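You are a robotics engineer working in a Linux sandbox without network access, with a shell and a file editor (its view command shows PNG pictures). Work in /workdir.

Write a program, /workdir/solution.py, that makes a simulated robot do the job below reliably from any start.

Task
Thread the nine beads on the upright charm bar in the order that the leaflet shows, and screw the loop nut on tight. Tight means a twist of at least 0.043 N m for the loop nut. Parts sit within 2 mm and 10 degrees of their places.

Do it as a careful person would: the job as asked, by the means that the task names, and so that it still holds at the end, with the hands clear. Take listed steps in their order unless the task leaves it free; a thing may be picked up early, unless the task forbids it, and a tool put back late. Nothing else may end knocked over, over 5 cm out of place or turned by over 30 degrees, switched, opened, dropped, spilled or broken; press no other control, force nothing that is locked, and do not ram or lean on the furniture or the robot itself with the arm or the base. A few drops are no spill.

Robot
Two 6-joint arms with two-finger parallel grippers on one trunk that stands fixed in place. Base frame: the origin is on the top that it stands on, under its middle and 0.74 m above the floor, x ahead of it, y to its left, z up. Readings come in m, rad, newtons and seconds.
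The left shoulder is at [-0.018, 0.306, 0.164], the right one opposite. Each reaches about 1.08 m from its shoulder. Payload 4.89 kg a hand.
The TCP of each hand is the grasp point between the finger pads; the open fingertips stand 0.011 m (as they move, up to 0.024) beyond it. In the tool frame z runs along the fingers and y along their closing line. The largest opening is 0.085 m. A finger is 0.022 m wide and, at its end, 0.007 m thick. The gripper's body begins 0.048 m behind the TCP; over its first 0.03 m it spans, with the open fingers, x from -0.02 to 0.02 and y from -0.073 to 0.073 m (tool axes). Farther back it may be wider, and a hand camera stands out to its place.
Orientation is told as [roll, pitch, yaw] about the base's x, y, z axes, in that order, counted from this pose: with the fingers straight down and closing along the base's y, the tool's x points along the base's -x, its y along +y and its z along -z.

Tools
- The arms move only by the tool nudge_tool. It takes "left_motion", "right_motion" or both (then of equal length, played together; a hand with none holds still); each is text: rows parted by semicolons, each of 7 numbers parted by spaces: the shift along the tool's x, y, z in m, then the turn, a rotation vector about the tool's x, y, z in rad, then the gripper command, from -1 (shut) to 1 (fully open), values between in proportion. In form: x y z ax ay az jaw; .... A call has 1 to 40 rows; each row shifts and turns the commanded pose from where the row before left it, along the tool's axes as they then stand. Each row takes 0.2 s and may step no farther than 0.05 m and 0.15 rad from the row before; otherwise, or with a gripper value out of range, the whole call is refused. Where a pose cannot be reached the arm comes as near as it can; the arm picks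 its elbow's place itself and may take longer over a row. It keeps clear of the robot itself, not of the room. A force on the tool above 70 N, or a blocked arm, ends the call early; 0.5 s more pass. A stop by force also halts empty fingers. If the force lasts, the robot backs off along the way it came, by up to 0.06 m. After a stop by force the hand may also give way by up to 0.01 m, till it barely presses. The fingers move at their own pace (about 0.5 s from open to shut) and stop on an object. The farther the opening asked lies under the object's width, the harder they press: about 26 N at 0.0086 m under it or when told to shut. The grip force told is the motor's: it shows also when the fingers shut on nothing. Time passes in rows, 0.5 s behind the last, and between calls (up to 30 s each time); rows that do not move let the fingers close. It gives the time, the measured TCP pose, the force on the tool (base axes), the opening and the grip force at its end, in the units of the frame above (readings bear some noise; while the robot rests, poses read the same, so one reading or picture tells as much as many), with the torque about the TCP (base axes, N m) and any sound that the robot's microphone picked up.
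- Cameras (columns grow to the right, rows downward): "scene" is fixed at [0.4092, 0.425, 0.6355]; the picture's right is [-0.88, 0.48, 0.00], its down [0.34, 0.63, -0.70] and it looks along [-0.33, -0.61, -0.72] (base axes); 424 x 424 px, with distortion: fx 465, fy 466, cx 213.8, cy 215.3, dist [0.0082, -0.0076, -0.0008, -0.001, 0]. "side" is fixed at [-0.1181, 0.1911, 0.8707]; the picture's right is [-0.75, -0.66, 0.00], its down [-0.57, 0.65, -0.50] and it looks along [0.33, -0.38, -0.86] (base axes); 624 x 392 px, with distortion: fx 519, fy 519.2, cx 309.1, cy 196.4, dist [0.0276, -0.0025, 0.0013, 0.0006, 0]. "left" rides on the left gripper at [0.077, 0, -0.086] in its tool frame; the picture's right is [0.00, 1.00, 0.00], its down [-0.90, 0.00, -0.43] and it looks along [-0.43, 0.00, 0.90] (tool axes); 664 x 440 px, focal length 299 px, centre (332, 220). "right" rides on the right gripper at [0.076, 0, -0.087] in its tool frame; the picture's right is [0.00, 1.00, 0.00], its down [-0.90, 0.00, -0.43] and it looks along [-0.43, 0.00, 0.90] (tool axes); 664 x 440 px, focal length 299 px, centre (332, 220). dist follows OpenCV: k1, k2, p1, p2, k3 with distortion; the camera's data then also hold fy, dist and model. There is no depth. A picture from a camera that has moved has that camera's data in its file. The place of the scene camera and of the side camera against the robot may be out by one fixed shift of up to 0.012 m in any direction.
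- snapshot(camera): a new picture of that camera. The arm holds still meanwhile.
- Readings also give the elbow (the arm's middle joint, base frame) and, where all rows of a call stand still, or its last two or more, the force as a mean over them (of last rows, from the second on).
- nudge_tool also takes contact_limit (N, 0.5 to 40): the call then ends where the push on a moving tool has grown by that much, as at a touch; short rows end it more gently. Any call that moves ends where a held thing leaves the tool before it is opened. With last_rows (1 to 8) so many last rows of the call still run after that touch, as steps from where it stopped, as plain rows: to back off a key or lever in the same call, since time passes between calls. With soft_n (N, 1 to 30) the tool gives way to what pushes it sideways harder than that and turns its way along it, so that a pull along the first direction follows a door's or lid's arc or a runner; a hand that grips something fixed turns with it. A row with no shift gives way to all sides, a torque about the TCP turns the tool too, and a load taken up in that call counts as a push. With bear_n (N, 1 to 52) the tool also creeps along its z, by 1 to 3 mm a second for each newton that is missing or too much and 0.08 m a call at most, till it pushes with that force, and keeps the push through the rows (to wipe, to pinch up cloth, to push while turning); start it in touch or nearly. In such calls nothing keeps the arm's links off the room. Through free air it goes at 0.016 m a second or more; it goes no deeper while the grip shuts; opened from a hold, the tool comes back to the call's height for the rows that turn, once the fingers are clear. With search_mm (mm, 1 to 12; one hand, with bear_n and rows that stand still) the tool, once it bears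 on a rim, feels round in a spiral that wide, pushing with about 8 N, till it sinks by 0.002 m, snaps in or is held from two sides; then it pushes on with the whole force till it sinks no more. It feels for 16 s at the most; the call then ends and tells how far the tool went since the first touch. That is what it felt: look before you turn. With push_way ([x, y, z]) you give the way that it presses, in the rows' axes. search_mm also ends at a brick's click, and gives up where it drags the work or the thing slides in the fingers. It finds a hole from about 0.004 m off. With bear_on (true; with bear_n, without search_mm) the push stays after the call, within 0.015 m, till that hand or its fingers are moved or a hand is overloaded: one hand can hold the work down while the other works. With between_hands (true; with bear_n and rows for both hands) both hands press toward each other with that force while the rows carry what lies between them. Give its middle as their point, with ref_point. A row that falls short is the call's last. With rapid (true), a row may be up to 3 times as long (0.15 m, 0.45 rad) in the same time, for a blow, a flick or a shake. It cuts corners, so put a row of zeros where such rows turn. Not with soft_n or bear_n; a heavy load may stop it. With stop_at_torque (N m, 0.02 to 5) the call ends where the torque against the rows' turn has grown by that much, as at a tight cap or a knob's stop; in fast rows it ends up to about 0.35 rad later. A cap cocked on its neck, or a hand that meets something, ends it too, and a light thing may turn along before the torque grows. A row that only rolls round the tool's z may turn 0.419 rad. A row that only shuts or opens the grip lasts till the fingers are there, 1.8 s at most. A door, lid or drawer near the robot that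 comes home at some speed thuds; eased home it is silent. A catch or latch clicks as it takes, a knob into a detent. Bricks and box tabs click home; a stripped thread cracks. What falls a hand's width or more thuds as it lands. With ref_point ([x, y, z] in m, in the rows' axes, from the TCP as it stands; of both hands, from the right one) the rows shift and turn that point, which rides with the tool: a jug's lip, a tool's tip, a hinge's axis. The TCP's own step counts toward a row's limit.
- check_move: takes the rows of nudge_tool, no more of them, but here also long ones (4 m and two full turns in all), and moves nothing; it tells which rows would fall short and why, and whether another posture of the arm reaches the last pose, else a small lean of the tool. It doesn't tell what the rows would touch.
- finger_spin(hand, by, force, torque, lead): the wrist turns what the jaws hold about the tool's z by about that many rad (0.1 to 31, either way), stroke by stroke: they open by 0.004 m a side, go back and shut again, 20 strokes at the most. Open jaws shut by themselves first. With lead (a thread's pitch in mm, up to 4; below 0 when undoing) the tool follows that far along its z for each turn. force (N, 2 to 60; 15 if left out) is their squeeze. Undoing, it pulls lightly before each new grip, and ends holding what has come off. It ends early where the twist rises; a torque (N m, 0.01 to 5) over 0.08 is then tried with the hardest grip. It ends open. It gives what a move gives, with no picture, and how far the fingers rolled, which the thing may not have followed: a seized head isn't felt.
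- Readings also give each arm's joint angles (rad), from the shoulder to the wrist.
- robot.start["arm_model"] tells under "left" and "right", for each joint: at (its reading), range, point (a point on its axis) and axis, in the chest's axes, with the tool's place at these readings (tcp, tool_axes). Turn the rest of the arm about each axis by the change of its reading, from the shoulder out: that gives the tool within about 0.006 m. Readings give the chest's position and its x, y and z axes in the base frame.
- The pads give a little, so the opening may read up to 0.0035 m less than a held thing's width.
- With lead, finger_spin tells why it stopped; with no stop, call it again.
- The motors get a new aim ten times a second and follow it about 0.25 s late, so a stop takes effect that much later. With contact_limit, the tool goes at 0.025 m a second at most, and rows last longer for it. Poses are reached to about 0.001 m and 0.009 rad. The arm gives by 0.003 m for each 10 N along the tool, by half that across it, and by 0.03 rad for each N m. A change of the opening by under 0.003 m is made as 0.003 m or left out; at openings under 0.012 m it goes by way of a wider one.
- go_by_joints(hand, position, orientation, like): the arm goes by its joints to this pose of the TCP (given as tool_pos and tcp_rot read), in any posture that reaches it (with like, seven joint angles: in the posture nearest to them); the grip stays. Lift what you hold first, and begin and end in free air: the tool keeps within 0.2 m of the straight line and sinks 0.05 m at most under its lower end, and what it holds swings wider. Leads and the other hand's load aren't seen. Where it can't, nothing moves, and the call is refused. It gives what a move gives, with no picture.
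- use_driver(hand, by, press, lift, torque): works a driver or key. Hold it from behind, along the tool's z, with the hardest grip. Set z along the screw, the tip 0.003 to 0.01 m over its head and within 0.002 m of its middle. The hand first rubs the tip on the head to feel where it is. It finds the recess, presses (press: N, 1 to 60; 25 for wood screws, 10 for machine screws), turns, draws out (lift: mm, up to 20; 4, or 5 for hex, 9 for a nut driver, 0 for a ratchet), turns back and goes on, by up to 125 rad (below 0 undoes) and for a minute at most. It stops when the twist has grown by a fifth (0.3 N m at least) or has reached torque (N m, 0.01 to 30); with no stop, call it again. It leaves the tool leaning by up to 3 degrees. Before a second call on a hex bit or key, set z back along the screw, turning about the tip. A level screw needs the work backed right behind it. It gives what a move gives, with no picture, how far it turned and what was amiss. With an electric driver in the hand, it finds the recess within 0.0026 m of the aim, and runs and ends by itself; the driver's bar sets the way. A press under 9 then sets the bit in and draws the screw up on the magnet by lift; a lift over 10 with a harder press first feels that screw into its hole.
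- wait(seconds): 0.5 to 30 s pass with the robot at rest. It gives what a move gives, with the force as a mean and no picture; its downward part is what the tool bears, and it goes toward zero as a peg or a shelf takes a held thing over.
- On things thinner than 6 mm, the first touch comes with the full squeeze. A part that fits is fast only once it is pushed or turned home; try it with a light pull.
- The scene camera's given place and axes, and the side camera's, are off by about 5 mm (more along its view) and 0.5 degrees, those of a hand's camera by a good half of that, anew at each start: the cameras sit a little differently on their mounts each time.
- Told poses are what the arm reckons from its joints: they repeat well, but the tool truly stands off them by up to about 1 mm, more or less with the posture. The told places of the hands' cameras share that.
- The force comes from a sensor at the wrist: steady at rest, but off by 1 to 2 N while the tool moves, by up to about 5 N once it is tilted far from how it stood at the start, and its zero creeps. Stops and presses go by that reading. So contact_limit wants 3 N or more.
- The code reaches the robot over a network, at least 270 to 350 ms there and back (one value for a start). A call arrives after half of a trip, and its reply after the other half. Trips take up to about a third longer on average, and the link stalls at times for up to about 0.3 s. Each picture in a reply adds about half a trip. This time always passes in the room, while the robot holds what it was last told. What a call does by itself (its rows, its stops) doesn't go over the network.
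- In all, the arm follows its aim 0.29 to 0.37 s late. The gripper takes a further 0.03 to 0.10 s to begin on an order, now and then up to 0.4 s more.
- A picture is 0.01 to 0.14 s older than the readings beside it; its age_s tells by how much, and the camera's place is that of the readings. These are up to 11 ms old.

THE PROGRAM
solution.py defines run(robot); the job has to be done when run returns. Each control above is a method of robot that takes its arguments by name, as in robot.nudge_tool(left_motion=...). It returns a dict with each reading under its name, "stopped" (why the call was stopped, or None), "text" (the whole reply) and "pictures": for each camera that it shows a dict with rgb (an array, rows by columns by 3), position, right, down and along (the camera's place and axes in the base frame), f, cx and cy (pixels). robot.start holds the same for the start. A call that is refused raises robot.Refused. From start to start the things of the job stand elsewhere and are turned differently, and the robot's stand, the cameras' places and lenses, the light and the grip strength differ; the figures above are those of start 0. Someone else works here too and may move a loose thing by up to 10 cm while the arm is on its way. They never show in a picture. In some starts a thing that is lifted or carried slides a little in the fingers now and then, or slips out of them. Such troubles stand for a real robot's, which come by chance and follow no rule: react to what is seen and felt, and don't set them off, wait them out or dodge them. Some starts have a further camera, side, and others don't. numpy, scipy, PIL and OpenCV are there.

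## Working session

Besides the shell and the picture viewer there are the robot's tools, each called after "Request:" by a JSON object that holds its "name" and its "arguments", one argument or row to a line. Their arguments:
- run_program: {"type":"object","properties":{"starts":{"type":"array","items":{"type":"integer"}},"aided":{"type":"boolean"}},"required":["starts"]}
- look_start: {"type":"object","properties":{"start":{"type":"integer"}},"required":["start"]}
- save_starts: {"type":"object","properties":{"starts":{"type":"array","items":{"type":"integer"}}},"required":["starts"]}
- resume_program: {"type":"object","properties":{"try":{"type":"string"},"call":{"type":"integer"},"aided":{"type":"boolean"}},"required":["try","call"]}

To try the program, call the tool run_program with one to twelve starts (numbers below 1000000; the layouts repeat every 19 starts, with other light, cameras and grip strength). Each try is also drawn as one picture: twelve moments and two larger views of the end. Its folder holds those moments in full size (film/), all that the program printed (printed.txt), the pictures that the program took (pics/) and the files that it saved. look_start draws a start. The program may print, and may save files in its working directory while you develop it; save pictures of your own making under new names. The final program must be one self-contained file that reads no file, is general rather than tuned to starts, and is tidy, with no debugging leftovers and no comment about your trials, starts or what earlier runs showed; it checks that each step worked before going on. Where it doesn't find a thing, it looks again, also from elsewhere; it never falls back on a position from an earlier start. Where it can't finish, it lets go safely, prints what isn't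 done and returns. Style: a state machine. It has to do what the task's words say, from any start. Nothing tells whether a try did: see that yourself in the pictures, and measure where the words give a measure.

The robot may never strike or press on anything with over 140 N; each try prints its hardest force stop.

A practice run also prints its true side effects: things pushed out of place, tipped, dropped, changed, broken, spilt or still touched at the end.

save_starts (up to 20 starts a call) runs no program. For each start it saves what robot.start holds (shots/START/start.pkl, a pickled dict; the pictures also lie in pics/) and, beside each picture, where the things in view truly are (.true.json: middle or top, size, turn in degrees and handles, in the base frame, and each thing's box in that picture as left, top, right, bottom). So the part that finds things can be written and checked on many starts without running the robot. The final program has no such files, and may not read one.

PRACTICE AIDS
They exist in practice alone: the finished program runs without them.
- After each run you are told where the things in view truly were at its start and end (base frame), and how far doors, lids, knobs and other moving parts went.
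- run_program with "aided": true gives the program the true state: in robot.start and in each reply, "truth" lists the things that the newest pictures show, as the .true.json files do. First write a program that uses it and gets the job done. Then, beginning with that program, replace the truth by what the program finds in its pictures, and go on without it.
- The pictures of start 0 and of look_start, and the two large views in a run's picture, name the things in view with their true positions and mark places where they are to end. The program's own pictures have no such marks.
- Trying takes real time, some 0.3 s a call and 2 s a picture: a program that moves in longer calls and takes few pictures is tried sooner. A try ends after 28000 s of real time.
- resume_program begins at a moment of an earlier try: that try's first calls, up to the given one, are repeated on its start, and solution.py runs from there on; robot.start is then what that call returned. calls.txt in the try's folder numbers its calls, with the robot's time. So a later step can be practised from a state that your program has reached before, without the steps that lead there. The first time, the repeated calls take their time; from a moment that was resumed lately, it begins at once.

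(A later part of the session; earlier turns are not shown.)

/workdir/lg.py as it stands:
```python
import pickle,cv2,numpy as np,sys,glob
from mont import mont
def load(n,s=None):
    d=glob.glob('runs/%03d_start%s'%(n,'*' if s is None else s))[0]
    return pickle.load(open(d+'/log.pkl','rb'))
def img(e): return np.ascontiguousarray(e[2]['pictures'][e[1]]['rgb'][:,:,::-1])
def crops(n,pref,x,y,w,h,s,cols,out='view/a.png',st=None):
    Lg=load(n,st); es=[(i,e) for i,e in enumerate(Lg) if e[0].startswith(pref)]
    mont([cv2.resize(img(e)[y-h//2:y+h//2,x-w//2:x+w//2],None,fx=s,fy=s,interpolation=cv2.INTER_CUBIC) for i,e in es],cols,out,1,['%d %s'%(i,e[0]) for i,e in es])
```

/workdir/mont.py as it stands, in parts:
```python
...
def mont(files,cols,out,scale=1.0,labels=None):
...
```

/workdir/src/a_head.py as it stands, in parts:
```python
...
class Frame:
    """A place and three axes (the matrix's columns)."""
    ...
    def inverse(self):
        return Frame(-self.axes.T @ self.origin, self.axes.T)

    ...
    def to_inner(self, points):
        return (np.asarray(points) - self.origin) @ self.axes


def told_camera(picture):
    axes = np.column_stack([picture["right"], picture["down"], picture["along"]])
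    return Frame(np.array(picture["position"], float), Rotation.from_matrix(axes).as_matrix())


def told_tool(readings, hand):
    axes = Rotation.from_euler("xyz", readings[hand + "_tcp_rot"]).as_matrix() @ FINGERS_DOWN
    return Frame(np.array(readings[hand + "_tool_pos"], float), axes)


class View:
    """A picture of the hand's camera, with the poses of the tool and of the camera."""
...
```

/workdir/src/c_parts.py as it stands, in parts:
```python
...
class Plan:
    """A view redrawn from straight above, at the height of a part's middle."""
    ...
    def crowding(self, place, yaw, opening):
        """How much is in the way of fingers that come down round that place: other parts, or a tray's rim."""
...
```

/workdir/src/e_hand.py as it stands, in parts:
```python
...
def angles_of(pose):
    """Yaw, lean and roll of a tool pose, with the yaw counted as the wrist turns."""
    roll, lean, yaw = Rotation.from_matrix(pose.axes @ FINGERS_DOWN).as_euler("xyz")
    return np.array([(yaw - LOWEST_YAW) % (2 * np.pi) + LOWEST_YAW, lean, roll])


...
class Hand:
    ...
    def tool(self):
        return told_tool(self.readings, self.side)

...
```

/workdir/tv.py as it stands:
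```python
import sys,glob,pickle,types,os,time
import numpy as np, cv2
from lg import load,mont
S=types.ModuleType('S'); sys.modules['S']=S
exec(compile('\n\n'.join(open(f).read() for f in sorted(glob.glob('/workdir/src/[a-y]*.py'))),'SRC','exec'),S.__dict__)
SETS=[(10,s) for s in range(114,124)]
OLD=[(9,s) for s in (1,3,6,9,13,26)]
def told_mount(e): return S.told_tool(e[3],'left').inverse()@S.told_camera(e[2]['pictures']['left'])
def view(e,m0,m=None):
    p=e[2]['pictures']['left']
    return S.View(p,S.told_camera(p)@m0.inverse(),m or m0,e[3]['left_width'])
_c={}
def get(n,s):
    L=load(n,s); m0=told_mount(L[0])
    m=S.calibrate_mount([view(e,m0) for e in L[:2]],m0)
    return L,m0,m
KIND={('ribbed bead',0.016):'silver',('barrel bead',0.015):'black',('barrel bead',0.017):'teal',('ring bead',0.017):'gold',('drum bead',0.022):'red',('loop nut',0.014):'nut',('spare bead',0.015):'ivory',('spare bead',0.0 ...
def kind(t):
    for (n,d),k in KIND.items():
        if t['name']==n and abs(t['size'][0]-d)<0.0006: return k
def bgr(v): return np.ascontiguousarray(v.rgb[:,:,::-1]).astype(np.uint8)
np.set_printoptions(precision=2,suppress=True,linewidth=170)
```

Request:
{"name": "run_program", "arguments": {
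  "starts": [190,200,202],
  "aided": true
}}

```text
start 190: the program ran to its end; ended at 668 s after 715 calls; force stops 0; side effects: none; picture: runs/011_start190/film.png
truly, at the start (base frame, m): ribbed bead middle [0.235, 0.038, 0.008], turned -92.0 degrees; barrel bead middle [0.122, -0.305, 0.011], turned -89.0 degrees; ring bead middle [0.283, -0.012, 0.008], turned -92.0 degrees; barrel bead middle [0.171, -0.256, 0.01], turned -89.0 degrees; drum bead middle [0.185, 0.04, 0.012], turned -92.0 degrees; barrel bead middle [0.183, -0.008, 0.01], turned -92.0 degrees; ring bead middle [0.172, -0.304, 0.008], turned -89.0 degrees; barrel bead middle [0.221, -0.255, 0.011], turned -89.0 degrees; ribbed bead middle [0.222, -0.303, 0.008], turned -89.0 degrees; loop nut middle [0.121, -0.257, 0.017], turned -64.0 degrees; charm leaflet middle [0.488, -0.127, 0.133], turned -91.0 degrees; charm bar middle [0.26, -0.142, 0.094], turned -90.0 degrees; spare bead middle [0.285, 0.036, 0.011], turned -92.0 degrees; spare bead middle [0.233, -0.01, 0.01], turned -92.0 degrees; bead tray middle [0.234, 0.014, 0.005], turned -92.0 degrees; square stone middle [0.325, 0.135, 0.01], turned -117.0 degrees
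truly, at the end (base frame, m): ribbed bead middle [0.235, 0.038, 0.008], turned -92.0 degrees; barrel bead middle [0.26, -0.142, 0.085], turned 11.0 degrees; ring bead middle [0.26, -0.146, 0.143], turned -92.0 degrees; barrel bead middle [0.26, -0.143, 0.105], turned -57.0 degrees; drum bead middle [0.26, -0.144, 0.119], turned -48.0 degrees; barrel bead middle [0.26, -0.145, 0.133], turned -108.0 degrees; ring bead middle [0.26, -0.143, 0.096], turned -98.0 degrees; barrel bead middle [0.065, 0.036, 0.008], turned -10.0 degrees; ribbed bead middle [0.26, -0.142, 0.075], turned -43.0 degrees; loop nut middle [0.149, -0.246, 0.017], turned -66.0 degrees; sunburst collar middle [0.261, 0.345, 0.027], turned -90.0 degrees; drop stone middle [0.226, 0.184, 0.01], turned -106.0 degrees; drop stone middle [0.276, 0.187, 0.01], turned -62.0 degrees; square stone middle [0.225, 0.135, 0.01], turned -81.0 degrees; stone tray middle [0.275, 0.16, 0.005], turned -90.0 degrees; drop stone middle [0.276, 0.136, 0.01], turned -66.0 degrees
The leaflet shows: silver, black, gold, teal, red, teal, gold, black, silver
Setback: the silver part isn't where it was seen.
Setback: that is nut, not silver.
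The silver bead is on the bar.
The black bead is on the bar.
Setback: the fingers need more room.
The gold bead is on the bar.
The teal bead is on the bar.
The red bead is on the bar.
The teal bead is on the bar.
The gold bead is on the bar.
Setback: the fingers need more room.
Setback: the black bead isn't on the bar.
Setback: the black part isn't where it was seen.
Setback: the black part isn't where it was seen.
Setback: no black part in view.
Setback: no black part in view.
Setback: the black part isn't where it was seen.
Setback: the black part isn't where it was seen.
Setback: the black part isn't where it was seen.
Setback: the black part isn't where it was seen.
Setback: no black part in view.
Setback: no way to get at the black part.
Setback: the black part isn't where it was seen.
Setback: that is nothing of the kit, not black.
Setback: that is nothing of the kit, not black.
Setback: no black part in view.
Setback: no way to get at the black part.
Setback: no way to get at the black part.
Setback: the black part isn't where it was seen.
Setback: the black part isn't where it was seen.
Setback: that is nothing of the kit, not black.
Not done: black, silver, nut

start 200: the program ran to its end; ended at 598 s after 286 calls; force stops 0; side effects: none; picture: runs/011_start200/film.png
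truly, at the start (base frame, m): ribbed bead middle [0.332, 0.075, 0.008], turned -82.0 degrees; barrel bead middle [0.224, -0.296, 0.011], turned -87.0 degrees; ring bead middle [0.388, 0.035, 0.008], turned -82.0 degrees; barrel bead middle [0.271, -0.245, 0.01], turned -87.0 degrees; drum bead middle [0.282, 0.068, 0.012], turned -82.0 degrees; barrel bead middle [0.289, 0.021, 0.01], turned -82.0 degrees; ring bead middle [0.274, -0.293, 0.008], turned -87.0 degrees; barrel bead middle [0.321, -0.242, 0.011], turned -87.0 degrees; ribbed bead middle [0.324, -0.29, 0.008], turned -87.0 degrees; loop nut middle [0.221, -0.248, 0.017], turned -62.0 degrees; spare bead middle [0.381, 0.083, 0.011], turned -82.0 degrees; charm leaflet middle [0.567, -0.135, 0.133], turned -85.0 degrees; square stone middle [0.375, 0.185, 0.01], turned -117.0 degrees; spare bead middle [0.338, 0.028, 0.01], turned -82.0 degrees; bead tray middle [0.335, 0.052, 0.005], turned -82.0 degrees; charm bar middle [0.31, -0.092, 0.094], turned -90.0 degrees
truly, at the end (base frame, m): ribbed bead middle [0.31, -0.094, 0.164], turned -76.0 degrees; barrel bead middle [0.31, -0.092, 0.085], turned -144.0 degrees; ring bead middle [0.31, -0.093, 0.143], turned -81.0 degrees; barrel bead middle [0.31, -0.092, 0.106], turned -75.0 degrees; drum bead middle [0.31, -0.092, 0.119], turned -36.0 degrees; barrel bead middle [0.31, -0.093, 0.133], turned -81.0 degrees; ring bead middle [0.31, -0.091, 0.096], turned -120.0 degrees; barrel bead middle [0.31, -0.093, 0.154], turned -102.0 degrees; ribbed bead middle [0.31, -0.091, 0.075], turned -34.0 degrees; loop nut middle [0.31, -0.094, 0.183], turned -83.0 degrees; charm bar middle [0.31, -0.092, 0.094], turned -89.0 degrees; spare bead middle [0.339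, 0.028, 0.01], turned -82.0 degrees; charm leaflet middle [0.567, -0.135, 0.133], turned -85.0 degrees; bead tray middle [0.335, 0.052, 0.005], turned -82.0 degrees; spare bead middle [0.381, 0.083, 0.011], turned -82.0 degrees; bead tray middle [0.272, -0.269, 0.005], turned -87.0 degrees
The leaflet shows: silver, black, gold, teal, red, teal, gold, black, silver
Setback: that is nut, not silver.
The silver bead is on the bar.
The black bead is on the bar.
The gold bead is on the bar.
Setback: the fingers need more room.
The teal bead is on the bar.
The red bead is on the bar.
The teal bead is on the bar.
The gold bead is on the bar.
The black bead is on the bar.
The silver bead is on the bar.
The nut is tight, with its loop 15 degrees off the pendant.

start 202: the program ran to its end; ended at 65 s after 43 calls; force stops 0; side effects: none; picture: runs/011_start202/film.png
truly, at the start (base frame, m): ribbed bead middle [0.193, 0.111, 0.008], turned -86.0 degrees; barrel bead middle [0.189, -0.203, 0.011], turned -103.0 degrees; ring bead middle [0.247, 0.067, 0.008], turned -86.0 degrees; barrel bead middle [0.248, -0.168, 0.01], turned -103.0 degrees; drum bead middle [0.143, 0.107, 0.012], turned -86.0 degrees; barrel bead middle [0.147, 0.059, 0.01], turned -86.0 degrees; ring bead middle [0.238, -0.214, 0.008], turned -103.0 degrees; barrel bead middle [0.297, -0.179, 0.011], turned -103.0 degrees; ribbed bead middle [0.286, -0.225, 0.008], turned -103.0 degrees; loop nut middle [0.199, -0.157, 0.017], turned -78.0 degrees; charm leaflet middle [0.522, -0.063, 0.133], turned -79.0 degrees; charm bar middle [0.26, -0.042, 0.094], turned -90.0 degrees; square stone middle [0.325, 0.235, 0.01], turned -117.0 degrees; spare bead middle [0.243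, 0.115, 0.011], turned -86.0 degrees; drop stone middle [0.276, 0.236, 0.01], turned -66.0 degrees; spare stone middle [0.328, 0.286, 0.01], turned -70.0 degrees
truly, at the end (base frame, m): ribbed bead middle [0.193, 0.111, 0.008], turned -86.0 degrees; barrel bead middle [0.189, -0.203, 0.011], turned -103.0 degrees; ring bead middle [0.247, 0.067, 0.008], turned -86.0 degrees; barrel bead middle [0.248, -0.168, 0.01], turned -103.0 degrees; drum bead middle [0.143, 0.107, 0.012], turned -86.0 degrees; barrel bead middle [0.147, 0.059, 0.01], turned -86.0 degrees; ring bead middle [0.238, -0.214, 0.008], turned -103.0 degrees; barrel bead middle [0.297, -0.179, 0.011], turned -103.0 degrees; ribbed bead middle [0.286, -0.225, 0.008], turned -103.0 degrees; loop nut middle [0.199, -0.157, 0.017], turned -78.0 degrees; charm leaflet middle [0.522, -0.063, 0.133], turned -79.0 degrees
Setback: the arm fell short of its aim.
Setback: the arm fell short of its aim.
Setback: the arm fell short of its aim.
Setback: the arm fell short of its aim.
Setback: the arm fell short of its aim.
Setback: the arm fell short of its aim.
Setback: the arm fell short of its aim.
Setback: the arm fell short of its aim.
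Setback: the arm fell short of its aim.
Setback: the arm fell short of its aim.
Setback: the arm fell short of its aim.
Setback: the arm fell short of its aim.
Setback: the arm fell short of its aim.
Setback: the arm fell short of its aim.
Setback: the arm fell short of its aim.
Setback: the arm fell short of its aim.
Setback: the arm fell short of its aim.
Setback: the arm fell short of its aim.
Setback: the arm fell short of its aim.
Setback: the arm fell short of its aim.
Setback: the arm fell short of its aim.
Not done: the whole job
```

```bash
cd /workdir && cat > rl.py <<'E'
"""reader of the dev logs"""
import pickle,glob,sys,cv2,numpy as np
from tv import S,kind,mont,bgr
def rl(n,s): return pickle.load(open(glob.glob('runs/%03d_start%s*'%(n,s))[0]+'/log.pkl','rb'))
def runs(n): return sorted(int(d.split('start')[1].split('_')[0]) for d in glob.glob('runs/%03d_start*'%n))
def F(x): return S.Frame(x[1],x[2])
def walk(L):
    """yields index, entry, state name, state vars, last readings, truth"""
    st=None;V={};R=None;T=None
    for i,e in enumerate(L):
        if e[0]=='state': st,V=e[1],e[3]
        if e[0]=='call':
            if 'left_tool_pos' in e[3]: R=e[3]
            T=e[3].get('truth',T)
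        yield i,e,st,V,R,T
def mkview(e,V,R):
    p=dict(e[3]['pictures']['left']); p['rgb']=cv2.imdecode(p['rgb'],1)
    return S.View(p,S.told_camera(p)@F(V['told']).inverse(),F(V['mount']),R['left_width'])
def views(L,states=None):
    for i,e,st,V,R,T in walk(L):
        if e[0]=='call' and e[1]=='snapshot' and (states is None or st in states): yield i,st,V,mkview(e,V,R),T
def show(L,a=0,b=10**9,truth=None):
    n=0
    for i,e,st,V,R,T in walk(L):
        if e[0]=='call' : n+=1
        if not a<=i<=b: continue
        if e[0]=='state': print(i,'==',e[1],e[2],(V['to_do'] or [''])[0],'place',V['place'],'grip',V['grip'] and np.round(V['grip'],2))
        elif e[0]=='setback': print(i,'!!',e[1])
        elif e[0]=='fn':
            r=e[3]; print(i,'  fn',e[1],(r[1][1],round(r[2],2),round(r[3],2)) if e[1]=='fit_part' else (r[0],r[1] and r[1][1]) if e[1]=='identify' else r[1] if isinstance(r,tuple) else r)
        elif e[1]=='snapshot': print(i,'  #%d snap'%n,[(t['centre'],t['tilt']) for t in T or [] if kind(t)==truth] if truth else '')
        elif e[1]=='check_move': print(i,'  #%d check'%n,e[3]['text'][:90].replace('\n',' '))
        else:
            r=e[3]; print(i,'  #%d'%n,e[1][:6],e[2].get('contact_limit',''),np.array(r['left_tool_pos']),r['left_tcp_rot'],r['left_width'],r['left_wrist_force'],r['stopped'] and r['stopped'][:70] or '')
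np.set_printoptions(precision=4,suppress=True,linewidth=170)
if __name__=='__main__':
    L=rl(int(sys.argv[1]),sys.argv[2])
    if len(sys.argv)==3: print([(i,e[1][:40]) for i,e in enumerate(L) if e[0]=='setback'],len(L))
    else: show(L,int(sys.argv[3]),int(sys.argv[4]),sys.argv[5] if len(sys.argv)>5 else None)
E
python3 rl.py 11 202 0 8; python3 - <<'E'
from rl import *
L=rl(11,202); print([e for e in L if e[0]=='call'][1][3]['text'])
E
python3 rl.py 11 190 | cut -c1-400
```

```text
0 == park 0.0  place None grip None
1   #1 nudge_  [0.4677 0.0834 0.3524] [0.0, 0.0, -0.002] 0.0851 [-0.1, 0.1, 0.0] 
2   #2 nudge_  [0.4677 0.0834 0.3524] [0.0, 0.0, -0.002] 0.0851 [0.1, 0.1, 0.1] 
3 !! the arm fell short of its aim
4 == park 0.0  place None grip None
5   #3 nudge_  [0.4677 0.0834 0.3524] [0.0, 0.0, -0.002] 0.0851 [-0.1, -0.3, 0.0] 
6   #4 nudge_  [0.4677 0.0833 0.3524] [0.0, 0.0, -0.002] 0.0851 [-0.1, -0.2, -0.1] 
7 !! the arm fell short of its aim
8 == park 0.0  place None grip None
clock: 12.6
left_tool_pos: [0.4677, 0.0834, 0.3524]
left_tcp_rot: [0.0, 0.0, -0.002]
left_wrist_force: [0.1, 0.1, 0.1]
left_wrist_torque: [-0.01, 0.0, 0.0]
left_width: 0.0851
left_grasp_force: 0.1
left_joint angles: [0.435, 0.045, 0.0, 1.51, 1.555, 1.571, 0.433]
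left_elbow: [0.0749, 0.405, 0.5889]
right_tool_pos: [-0.1901, -0.8405, 0.4206]
right_tcp_rot: [0.005, 0.003, 0.679]
right_wrist_force: [0.7, 0.0, -0.1]
right_wrist_torque: [-0.01, 0.1, 0.01]
right_width: 0.0851
right_grasp_force: 0.1
right_joint angles: [-2.382, -0.035, 0.0, 1.417, 1.386, 1.576, -3.061]
right_elbow: [0.0762, -0.4151, 0.5889]
right hand out of reach, approached as far as the arm can: row 14 (row 14: joint 6 at its end (1 is at the shoulder); short by 0.004 m and 0.087 rad)
right joints allow a turn about the tool's z of: [6.109, 0.0]
chest position: [0.0, 0.0, 0.164]
chest axes: [[1.0, 0.0, 0.0], [0.0, 1.0, 0.0], [0.0, 0.0, 1.0]]
[(35, "the silver part isn't where it was seen"), (44, 'that is nut, not silver'), (175, 'the fingers need more room'), (365, 'the fingers need more room'), (400, "the black bead isn't on the bar"), (419, "the black part isn't where it was seen"), (473, "the black part isn't where it was seen"), (477, 'no black part in view'), (481, 'no black part in view'), (489, "the black part isn't where it wa
```

```bash
cd /workdir && python3 rl.py 11 190 26 46 | cut -c1-170; python3 rl.py 11 190 354 400 black | cut -c1-190
```

```text
26   #16 snap 
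27   fn find_tip [ 0.2591 -0.1427  0.175 ]
28 == survey 27.1 silver place None grip None
29   #17 nudge_  [ 0.3099 -0.0799  0.3001] [-0.002, 0.302, 0.0] 0.0853 [0.4, -0.5, -0.1] 
30   #18 snap 
31 == approach 30.0 silver place [ 0.1185 -0.2579] grip None
32   #19 check every row is in reach
33   #20 nudge_  [ 0.1189 -0.2577  0.0687] [0.007, -0.001, 0.263] 0.0288 [0.1, 0.2, 0.5] 
34   #21 snap 
35 !! the silver part isn't where it was seen
36 == survey 34.7 silver place [ 0.1185 -0.2579] grip [0.26 0.  ]
37   #22 nudge_  [ 0.3096 -0.0786  0.3007] [-0.004, 0.297, -0.003] 0.0853 [-0.2, -0.9, 0.0] 
38   #23 snap 
39 == approach 38.7 silver place [ 0.146 -0.246] grip None
40   #24 check every row is in reach
41   #25 nudge_  [ 0.146  -0.2463  0.0695] [0.0, 0.0, -0.522] 0.0295 [0.2, -0.7, 1.1] 
42   #26 snap 
43   fn identify ('nut', array([ 0.1499, -0.2469,  0.017 ]))
44 !! that is nut, not silver
45 == survey 43.4 silver place [ 0.146 -0.246] grip [-0.52  0.  ]
46   #27 nudge_  [ 0.3105 -0.0795  0.3002] [0.0, 0.303, 0.0] 0.0853 [0.5, -1.0, 0.3] 
354   #257 snap [([0.26, -0.142, 0.085], 3), ([0.221, -0.255, 0.011], 0)]
355   fn stack_change 1.4358146
356 == survey 334.3 black place [ 0.2821 -0.0123] grip [0. 0.]
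357   #258 nudge_  [ 0.31   -0.0804  0.3006] [-0.002, 0.302, -0.002] 0.0848 [0.8, -0.4, 0.2] 
358   #259 snap [([0.26, -0.142, 0.085], 3), ([0.221, -0.255, 0.011], 0)]
359 == approach 337.0 black place [ 0.2193 -0.259 ] grip None
360   #260 check every row is in reach
361   #261 nudge_  [ 0.2193 -0.2587  0.069 ] [0.007, -0.004, 0.789] 0.028 [0.7, -0.3, 0.7] 
362   #262 snap [([0.26, -0.142, 0.085], 3), ([0.221, -0.255, 0.011], 0)]
363   fn identify ('black', array([ 0.2201, -0.2563,  0.0105]))
364   #263 check every row is in reach
365 !! the fingers need more room
366 == approach 341.6 black place [ 0.2201 -0.2563] grip [0.79 0.  ]
367   #264 check every row is in reach
368   #265 nudge_  [ 0.2201 -0.2556  0.0701] [-0.002, -0.002, -0.265] 0.028 [0.5, -0.3, 0.5] 
369   #266 snap [([0.26, -0.142, 0.085], 3), ([0.221, -0.255, 0.011], 0)]
370   fn identify ('black', array([ 0.2203, -0.2553,  0.0105]))
371 == grasp 347.0 black place [ 0.2203 -0.2553] grip [-0.26  0.  ]
372   #267 nudge_  [ 0.2205 -0.2549  0.0573] [-0.002, -0.003, -0.265] 0.028 [-0.1, 0.7, 0.2] 
373   #268 nudge_  [ 0.2206 -0.256   0.0574] [-0.002, 0.005, -0.255] 0.028 [0.1, 0.5, 0.4] 
374   #269 nudge_  [ 0.2203 -0.2547  0.057 ] [-0.002, -0.004, -0.265] 0.028 [-0.6, 0.4, 0.7] 
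375   #270 nudge_ 3.0 [ 0.2202 -0.2551  0.0278] [0.007, -0.004, -0.265] 0.028 [0.5, -0.1, 1.5] stopped in row 17 (left hand): the force on the tool changed by as muc
376   #271 nudge_  [ 0.2201 -0.2551  0.0301] [-0.002, 0.005, -0.265] 0.028 [-0.1, 0.1, 0.5] 
377   #272 snap [([0.26, -0.142, 0.085], 3), ([0.221, -0.255, 0.011], 0)]
378   fn fit_part (array([ 0.2203, -0.2553,  0.0112]), np.float64(1.28), np.float32(0.9))
379   #273 nudge_  [ 0.2207 -0.2556  0.0289] [-0.002, 0.005, -0.257] 0.028 [0.1, 0.1, 1.1] 
380   #274 nudge_  [ 0.2206 -0.255   0.0302] [-0.002, -0.003, -0.256] 0.028 [-0.3, 0.3, 0.0] 
381   #275 nudge_  [ 0.2198 -0.255   0.0292] [0.007, -0.003, -0.267] 0.028 [0.9, 0.2, -0.2] 
382   #276 nudge_  [ 0.2198 -0.255   0.0291] [0.007, -0.003, -0.267] 0.0147 [0.8, 0.4, -0.2] 
383 == aim 361.3 black place [ 0.2203 -0.2553] grip [-0.26  0.  ]
384   #277 nudge_  [ 0.2592 -0.1452  0.2251] [-0.002, 0.004, 0.0] 0.0147 [-0.1, -1.1, 0.5] 
385   #278 snap [([0.26, -0.142, 0.085], 3), ([0.261, -0.145, 0.212], 1)]
386   fn find_tip [ 0.2593 -0.1462  0.175 ]
387   fn fit_part (array([ 0.2638, -0.1458,  0.2072]), np.float64(2.76), np.float32(0.73))
388 == thread_bead 364.0 black place [ 0.2203 -0.2553] grip [-0.26  0.  ]
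389   #279 nudge_  [ 0.2553 -0.1463  0.2057] [0.005, -0.007, -0.002] 0.0147 [0.8, -0.2, 0.5] 
390   #280 nudge_  [ 0.2551 -0.1462  0.2057] [0.007, 0.002, -0.01] 0.0147 [0.9, 0.2, 0.7] 
391   #281 nudge_  [ 0.2542 -0.1461  0.2045] [0.005, -0.009, 0.0] 0.0147 [0.6, -0.1, 0.8] 
392   #282 nudge_ 3.0 [ 0.2551 -0.1456  0.195 ] [0.009, 0.002, -0.011] 0.0147 [-0.2, -0.8, 1.4] stopped in row 7 (left hand): the force on the tool changed by as much
393   #283 nudge_ 4.0 [ 0.2553 -0.1458  0.1949] [0.009, 0.002, -0.011] 0.0147 [0.4, -0.2, 2.2] stopped in row 2 (left hand): the force on the tool changed by as much
394   #284 nudge_  [ 0.2553 -0.1458  0.195 ] [0.009, 0.002, -0.011] 0.0147 [0.2, -0.3, 1.4] 
395   #285 nudge_  [ 0.2553 -0.1458  0.1949] [0.009, 0.002, -0.011] 0.0333 [0.3, -0.6, 0.7] 
396 == check_bead 374.0 black place [ 0.2203 -0.2553] grip [-0.26  0.  ]
397   #286 nudge_  [ 0.2588 -0.1459  0.2257] [0.005, -0.001, 0.002] 0.0333 [0.0, 0.0, -0.3] 
398   #287 snap [([0.26, -0.142, 0.085], 3), ([0.065, 0.036, 0.008], 90)]
399   fn stack_change 0.17994529
400 !! the black bead isn't on the bar
```

```bash
cd /workdir && cat > a1.py <<'E'
from rl import *
from scipy.spatial.transform import Rotation as Ro
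L=rl(11,200); C=None; prev=None; n=0
for i,e,st,V,R,T in walk(L):
    if e[0]=='call' and e[1]=='nudge_tool' and 'left_motion' in e[2]:
        M=S.told_tool(e[3],'left'); D=S.Frame(np.zeros(3),np.eye(3))
        for r in e[2]['left_motion'].split(';'):
            v=np.array(r.split(),float); D=D@S.Frame(v[:3],Ro.from_rotvec(v[3:6]).as_matrix())
        if prev is not None:
            A=prev@D; C=(C or prev)@D
            f=lambda X:np.r_[(M.origin-X.origin)*1000,Ro.from_matrix(M.axes@X.axes.T).as_rotvec()*1000].round(1)
            if 40<i<100: print(st[:6],e[2].get('contact_limit',' '),'len %5.1f'%(np.linalg.norm(D.origin)*1000),'rel',f(A),'cum',f(C),'STOP' if e[3]['stopped'] else '')
        if e[3]['stopped']: C=None
        prev=M
E
python3 a1.py
cat > a2.py <<'E'
from rl import *
n=int(sys.argv[1])
for s in runs(n):
    L=rl(n,s); out=[]
    for i,e,st,V,R,T in walk(L):
        if e[0]=='call' and e[1]=='snapshot': v=mkview(e,V,R)
        if e[0]=='fn' and e[1]=='fit_part' and st=='aim' and T:
            k=V['to_do'][0]; t=min([t for t in T if kind(t)==k],key=lambda t:np.linalg.norm(t['centre']-v.tool.origin))
            tr=v.tool.to_inner(t['centre']); h=V['held'][1]; f=v.tool.to_inner(e[3][1][1])
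            print(s,k,'true-held',((tr-h)*1000).round(1),'fit-held',((f-h)*1000).round(1),'score %.1f'%e[3][2],'tilt',t['tilt'], ('yaw',t['yaw'],np.degrees(np.arctan2(e[3][1][2][1,0],e[3][1][2][0,0])).round()) if k=='nut' else '')
E
python3 a2.py 11
```

```text
survey   len 299.3 rel [-1.2  1.5 -0.1 -1.9 -5.  -1.4] cum [-0.6  1.2  0.4 -2.  -1.8 -3.5] 
approa   len 309.4 rel [ 0.  -0.5  0.6  0.7  3.5  3.4] cum [-0.9  0.2  1.4 -1.3  1.8 -0.1] 
grasp   len  14.3 rel [ 0.6  0.3 -0.3  0.7  3.5  3.4] cum [-0.3  0.5  1.1 -0.6  5.3  3.3] 
grasp   len   0.8 rel [-0.6  0.  -0.2 -5.7 -1.4 -5.6] cum [-0.8  0.5  0.9 -6.2  3.9 -2.3] 
grasp   len   0.6 rel [-0.2 -0.5  0.2  3.5 -6.4  3.4] cum [-1.   0.   1.1 -2.7 -2.5  1.1] 
grasp 3.0 len  38.2 rel [0.3 0.1 8.6 1.4 1.4 3.4] cum [-0.5  0.   9.6 -1.3 -1.   4.5] STOP
grasp   len   1.8 rel [ 0.1  0.1 -0.1  0.   2.8 -4.6] cum [ 0.1  0.1 -0.1  0.   2.8 -4.6] 
grasp   len   0.6 rel [ 0.2 -0.7 -0.1 -0.   2.8  3.4] cum [ 0.4 -0.6 -0.2 -0.   5.7 -1.2] 
grasp   len   0.7 rel [-0.2  0.4 -0.2 -0.   2.8  3.4] cum [ 0.2 -0.1 -0.4 -0.   8.5  2.2] 
grasp   len   0.5 rel [ 0.  -0.5 -0.1  4.9 -5.  -3.6] cum [ 0.3 -0.6 -0.5  4.9  3.5 -1.4] 
grasp   len   0.0 rel [-0.1 -0.1  0.   0.   0.   0. ] cum [ 0.2 -0.7 -0.5  4.9  3.5 -1.4] 
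aim   len 278.6 rel [ 0.5  1.1 -0.7 -5.   2.   2. ] cum [ 1.7 -0.5 -0.2 -0.1  5.5  0.6] 
thread   len  18.6 rel [-0.5  0.2  0.3 -0.  -2.  -5.4] cum [ 1.1 -0.4  0.1 -0.1  3.5 -4.8] 
thread   len   0.6 rel [ 0.5  0.5 -0.1 -0.  -2.   3.6] cum [ 1.6  0.1 -0.  -0.1  1.5 -1.2] 
thread   len   0.7 rel [-0.4  0.1 -0.2 -0.  -2.  -5.4] cum [ 1.2  0.2 -0.3 -0.1 -0.5 -6.6] 
thread 3.0 len  12.8 rel [ 0.6 -0.4 -0.  -2.   5.   1.6] cum [ 1.9 -0.2 -0.3 -2.1  4.5 -5. ] 
thread 4.0 len  58.0 rel [ 0.7  0.1  0.6  1.  -3.   1.6] cum [ 2.3 -0.2  0.3 -1.1  1.5 -3.4] 
thread   len   0.5 rel [ 0.  -0.1 -0.3  0.   0.   0. ] cum [ 2.3 -0.3 -0.  -1.1  1.5 -3.4] 
thread   len   0.0 rel [ 0.   0.  -0.1  0.   0.   0. ] cum [ 2.3 -0.3 -0.1 -1.1  1.5 -3.4] 
check_   len  89.6 rel [-0.  -0.7  0.3  2.   2.  -2. ] cum [ 2.4 -0.9  0.2  0.9  3.5 -5.4] 
survey   len  75.9 rel [ 0.1  1.1  0.  -2.9  2.  -1.1] cum [ 2.9  0.2  0.2 -2.   5.5 -6.5] 
approa   len 330.3 rel [ 0.1 -0.2 -0.2  0.6 -5.  -0.2] cum [ 0.3  0.   0.9 -1.3  0.5 -6.7] 
grasp   len  13.3 rel [ 0.4  0.4  0.3 -1.6  3.2 -0.2] cum [ 0.7  0.4  1.2 -3.   3.8 -6.9] 
grasp   len   0.6 rel [ 0.2  0.4 -0.4 -1.6  3.2 -0.2] cum [ 0.9  0.9  0.8 -4.6  7.  -7.1] 
grasp   len   0.6 rel [-0.4 -0.9  0.1  8.9 -0.5 -0.2] cum [ 0.5 -0.   0.9  4.4  6.5 -7.2] 
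grasp 3.0 len  38.1 rel [-0.6 -1.1  8.4  1.1 -4.1 -0.2] cum [-0.4 -0.9  9.3  5.5  2.4 -7.4] STOP
grasp   len   2.2 rel [ 0.1  0.4  0.4 -1.6  3.2 -0.2] cum [ 0.1  0.4  0.4 -1.6  3.2 -0.2] 
grasp   len   1.3 rel [ 0.5 -0.4 -1.1 -1.6  3.2 -0.2] cum [ 0.6  0.1 -0.7 -3.2  6.5 -0.4] 
grasp   len   1.3 rel [-0.   0.5  0.2  1.5 -5.5 -0.2] cum [ 0.5  0.6 -0.5 -1.7  1.  -0.6] 
grasp   len   0.6 rel [ 0.6 -0.4  0.3 -2.1  2.4 -0.2] cum [ 1.1  0.2 -0.2 -3.8  3.4 -0.8] 
grasp   len   0.0 rel [-0.8 -0.3  0.1  0.   0.   0. ] cum [ 0.3 -0.1 -0.1 -3.8  3.4 -0.8] 
aim   len 295.7 rel [ 0.1  0.5  0.4  0.  -5.   5. ] cum [ 1.2  1.1 -0.8 -3.8 -1.6  4.2] 
190 silver true-held [-1.2 -0.4  0.4] fit-held [ 0.8  0.4 -0. ] score 1.6 tilt 0 
190 black true-held [-0.9  0.1  1. ] fit-held [ 1.   0.8 -0. ] score 1.9 tilt 9 
190 gold true-held [-1.1 -0.1  0.6] fit-held [ 0.6 -0.1  0. ] score 2.2 tilt 0 
190 teal true-held [-1.  -0.1  0.6] fit-held [-0.2 -0.4 -0. ] score 1.9 tilt 1 
190 red true-held [-1.5  0.1  0.7] fit-held [0.4 0.1 0. ] score 1.7 tilt 1 
190 teal true-held [-1.4 -0.2  0.8] fit-held [-0.4  0.5 -0. ] score 1.8 tilt 1 
190 gold true-held [-1.5 -0.4  0.7] fit-held [ 0. -0. -0.] score 2.2 tilt 1 
190 black true-held [-1.2  0.6 -4.8] fit-held [-4.  -0.2 -0. ] score 2.8 tilt 1 
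200 silver true-held [-0.  -0.   0.4] fit-held [1.  0.2 0. ] score 1.4 tilt 0 
200 black true-held [-0.4 -0.7 -0.2] fit-held [-0.6  0.3 -0. ] score 1.9 tilt 1 
200 gold true-held [ 0.2 -0.2  0.5] fit-held [0.8 0.  0. ] score 2.2 tilt 0 
200 teal true-held [-0.3  0.1 -0.6] fit-held [ 0. -0.  0.] score 1.8 tilt 2 
200 red true-held [-0.4 -0.2 -0.2] fit-held [ 0.2 -0.  -0. ] score 1.8 tilt 2 
200 teal true-held [-0.4 -0.2 -0.1] fit-held [-0.   0.2  0. ] score 1.7 tilt 0 
200 gold true-held [ 0.6 -0.4  0.1] fit-held [1.  0.2 0. ] score 2.0 tilt 0 
200 black true-held [-0.3 -0.5 -0. ] fit-held [-0.6  0.3  0. ] score 1.8 tilt 2 
200 silver true-held [-0.4  0.4 -0.2] fit-held [-0.2  0.   0. ] score 1.7 tilt 2 
200 nut true-held [ 0.1 -0.5  0. ] fit-held [-0.  0.  0.] score 2.8 tilt 0 ('yaw', -62.0, np.float64(114.0))
```

```bash
cd /workdir && cat > a3.py <<'E'
from rl import *
ims=[]
for s in (190,200):
    L=rl(11,s); sb=[i for i,e in enumerate(L) if e[0]=='setback' and 'room' in e[1]]
    for i,st,V,v,T in views(L,('approach','survey')):
        if st=='survey': sv=v; continue
        if not any(0<j-i<5 for j in sb): continue
        p=V['place']
        for w in (sv,v):
            P=S.Plan(w,p-0.08,p+0.08); c=[P.crowding(p,y,0.029) for y in np.arange(-7,6)*np.pi/12]; print(s,i,np.round(c,1),round(S.angles_of(v.tool)[0],2))
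            a=cv2.resize(P.rgb[:,:,::-1].astype(np.uint8),(210,210)); b=cv2.resize((np.clip((P.clutter-0.08)/0.15,0,1)*255).astype(np.uint8),(210,210))
            ims+=[a,cv2.cvtColor(b,cv2.COLOR_GRAY2BGR)]
mont(ims,4,'view/a.png')
E
python3 a3.py
```

```text
190 172 [0.2 0.2 0.2 0.2 0.1 0.7 1.  0.5 0.7 1.  0.1 0.1 0.2] -1.57
190 172 [1.  0.8 0.8 0.5 0.3 0.8 0.6 0.4 1.  1.  0.7 1.  1. ] -1.57
190 362 [0.2 0.2 0.3 0.4 0.4 0.4 0.3 0.3 0.2 0.1 0.  0.1 0.2] 0.79
190 362 [0.9 0.8 0.6 0.5 0.4 0.1 0.  0.2 0.4 0.5 0.6 0.8 0.9] 0.79
200 157 [0.1 0.2 0.3 0.3 0.3 0.4 0.4 0.3 0.3 0.2 0.1 0.1 0.1] 1.05
200 157 [1.1 0.9 0.6 0.5 0.4 0.2 0.1 0.2 0.5 0.8 0.9 1.  1.1] 1.05
```

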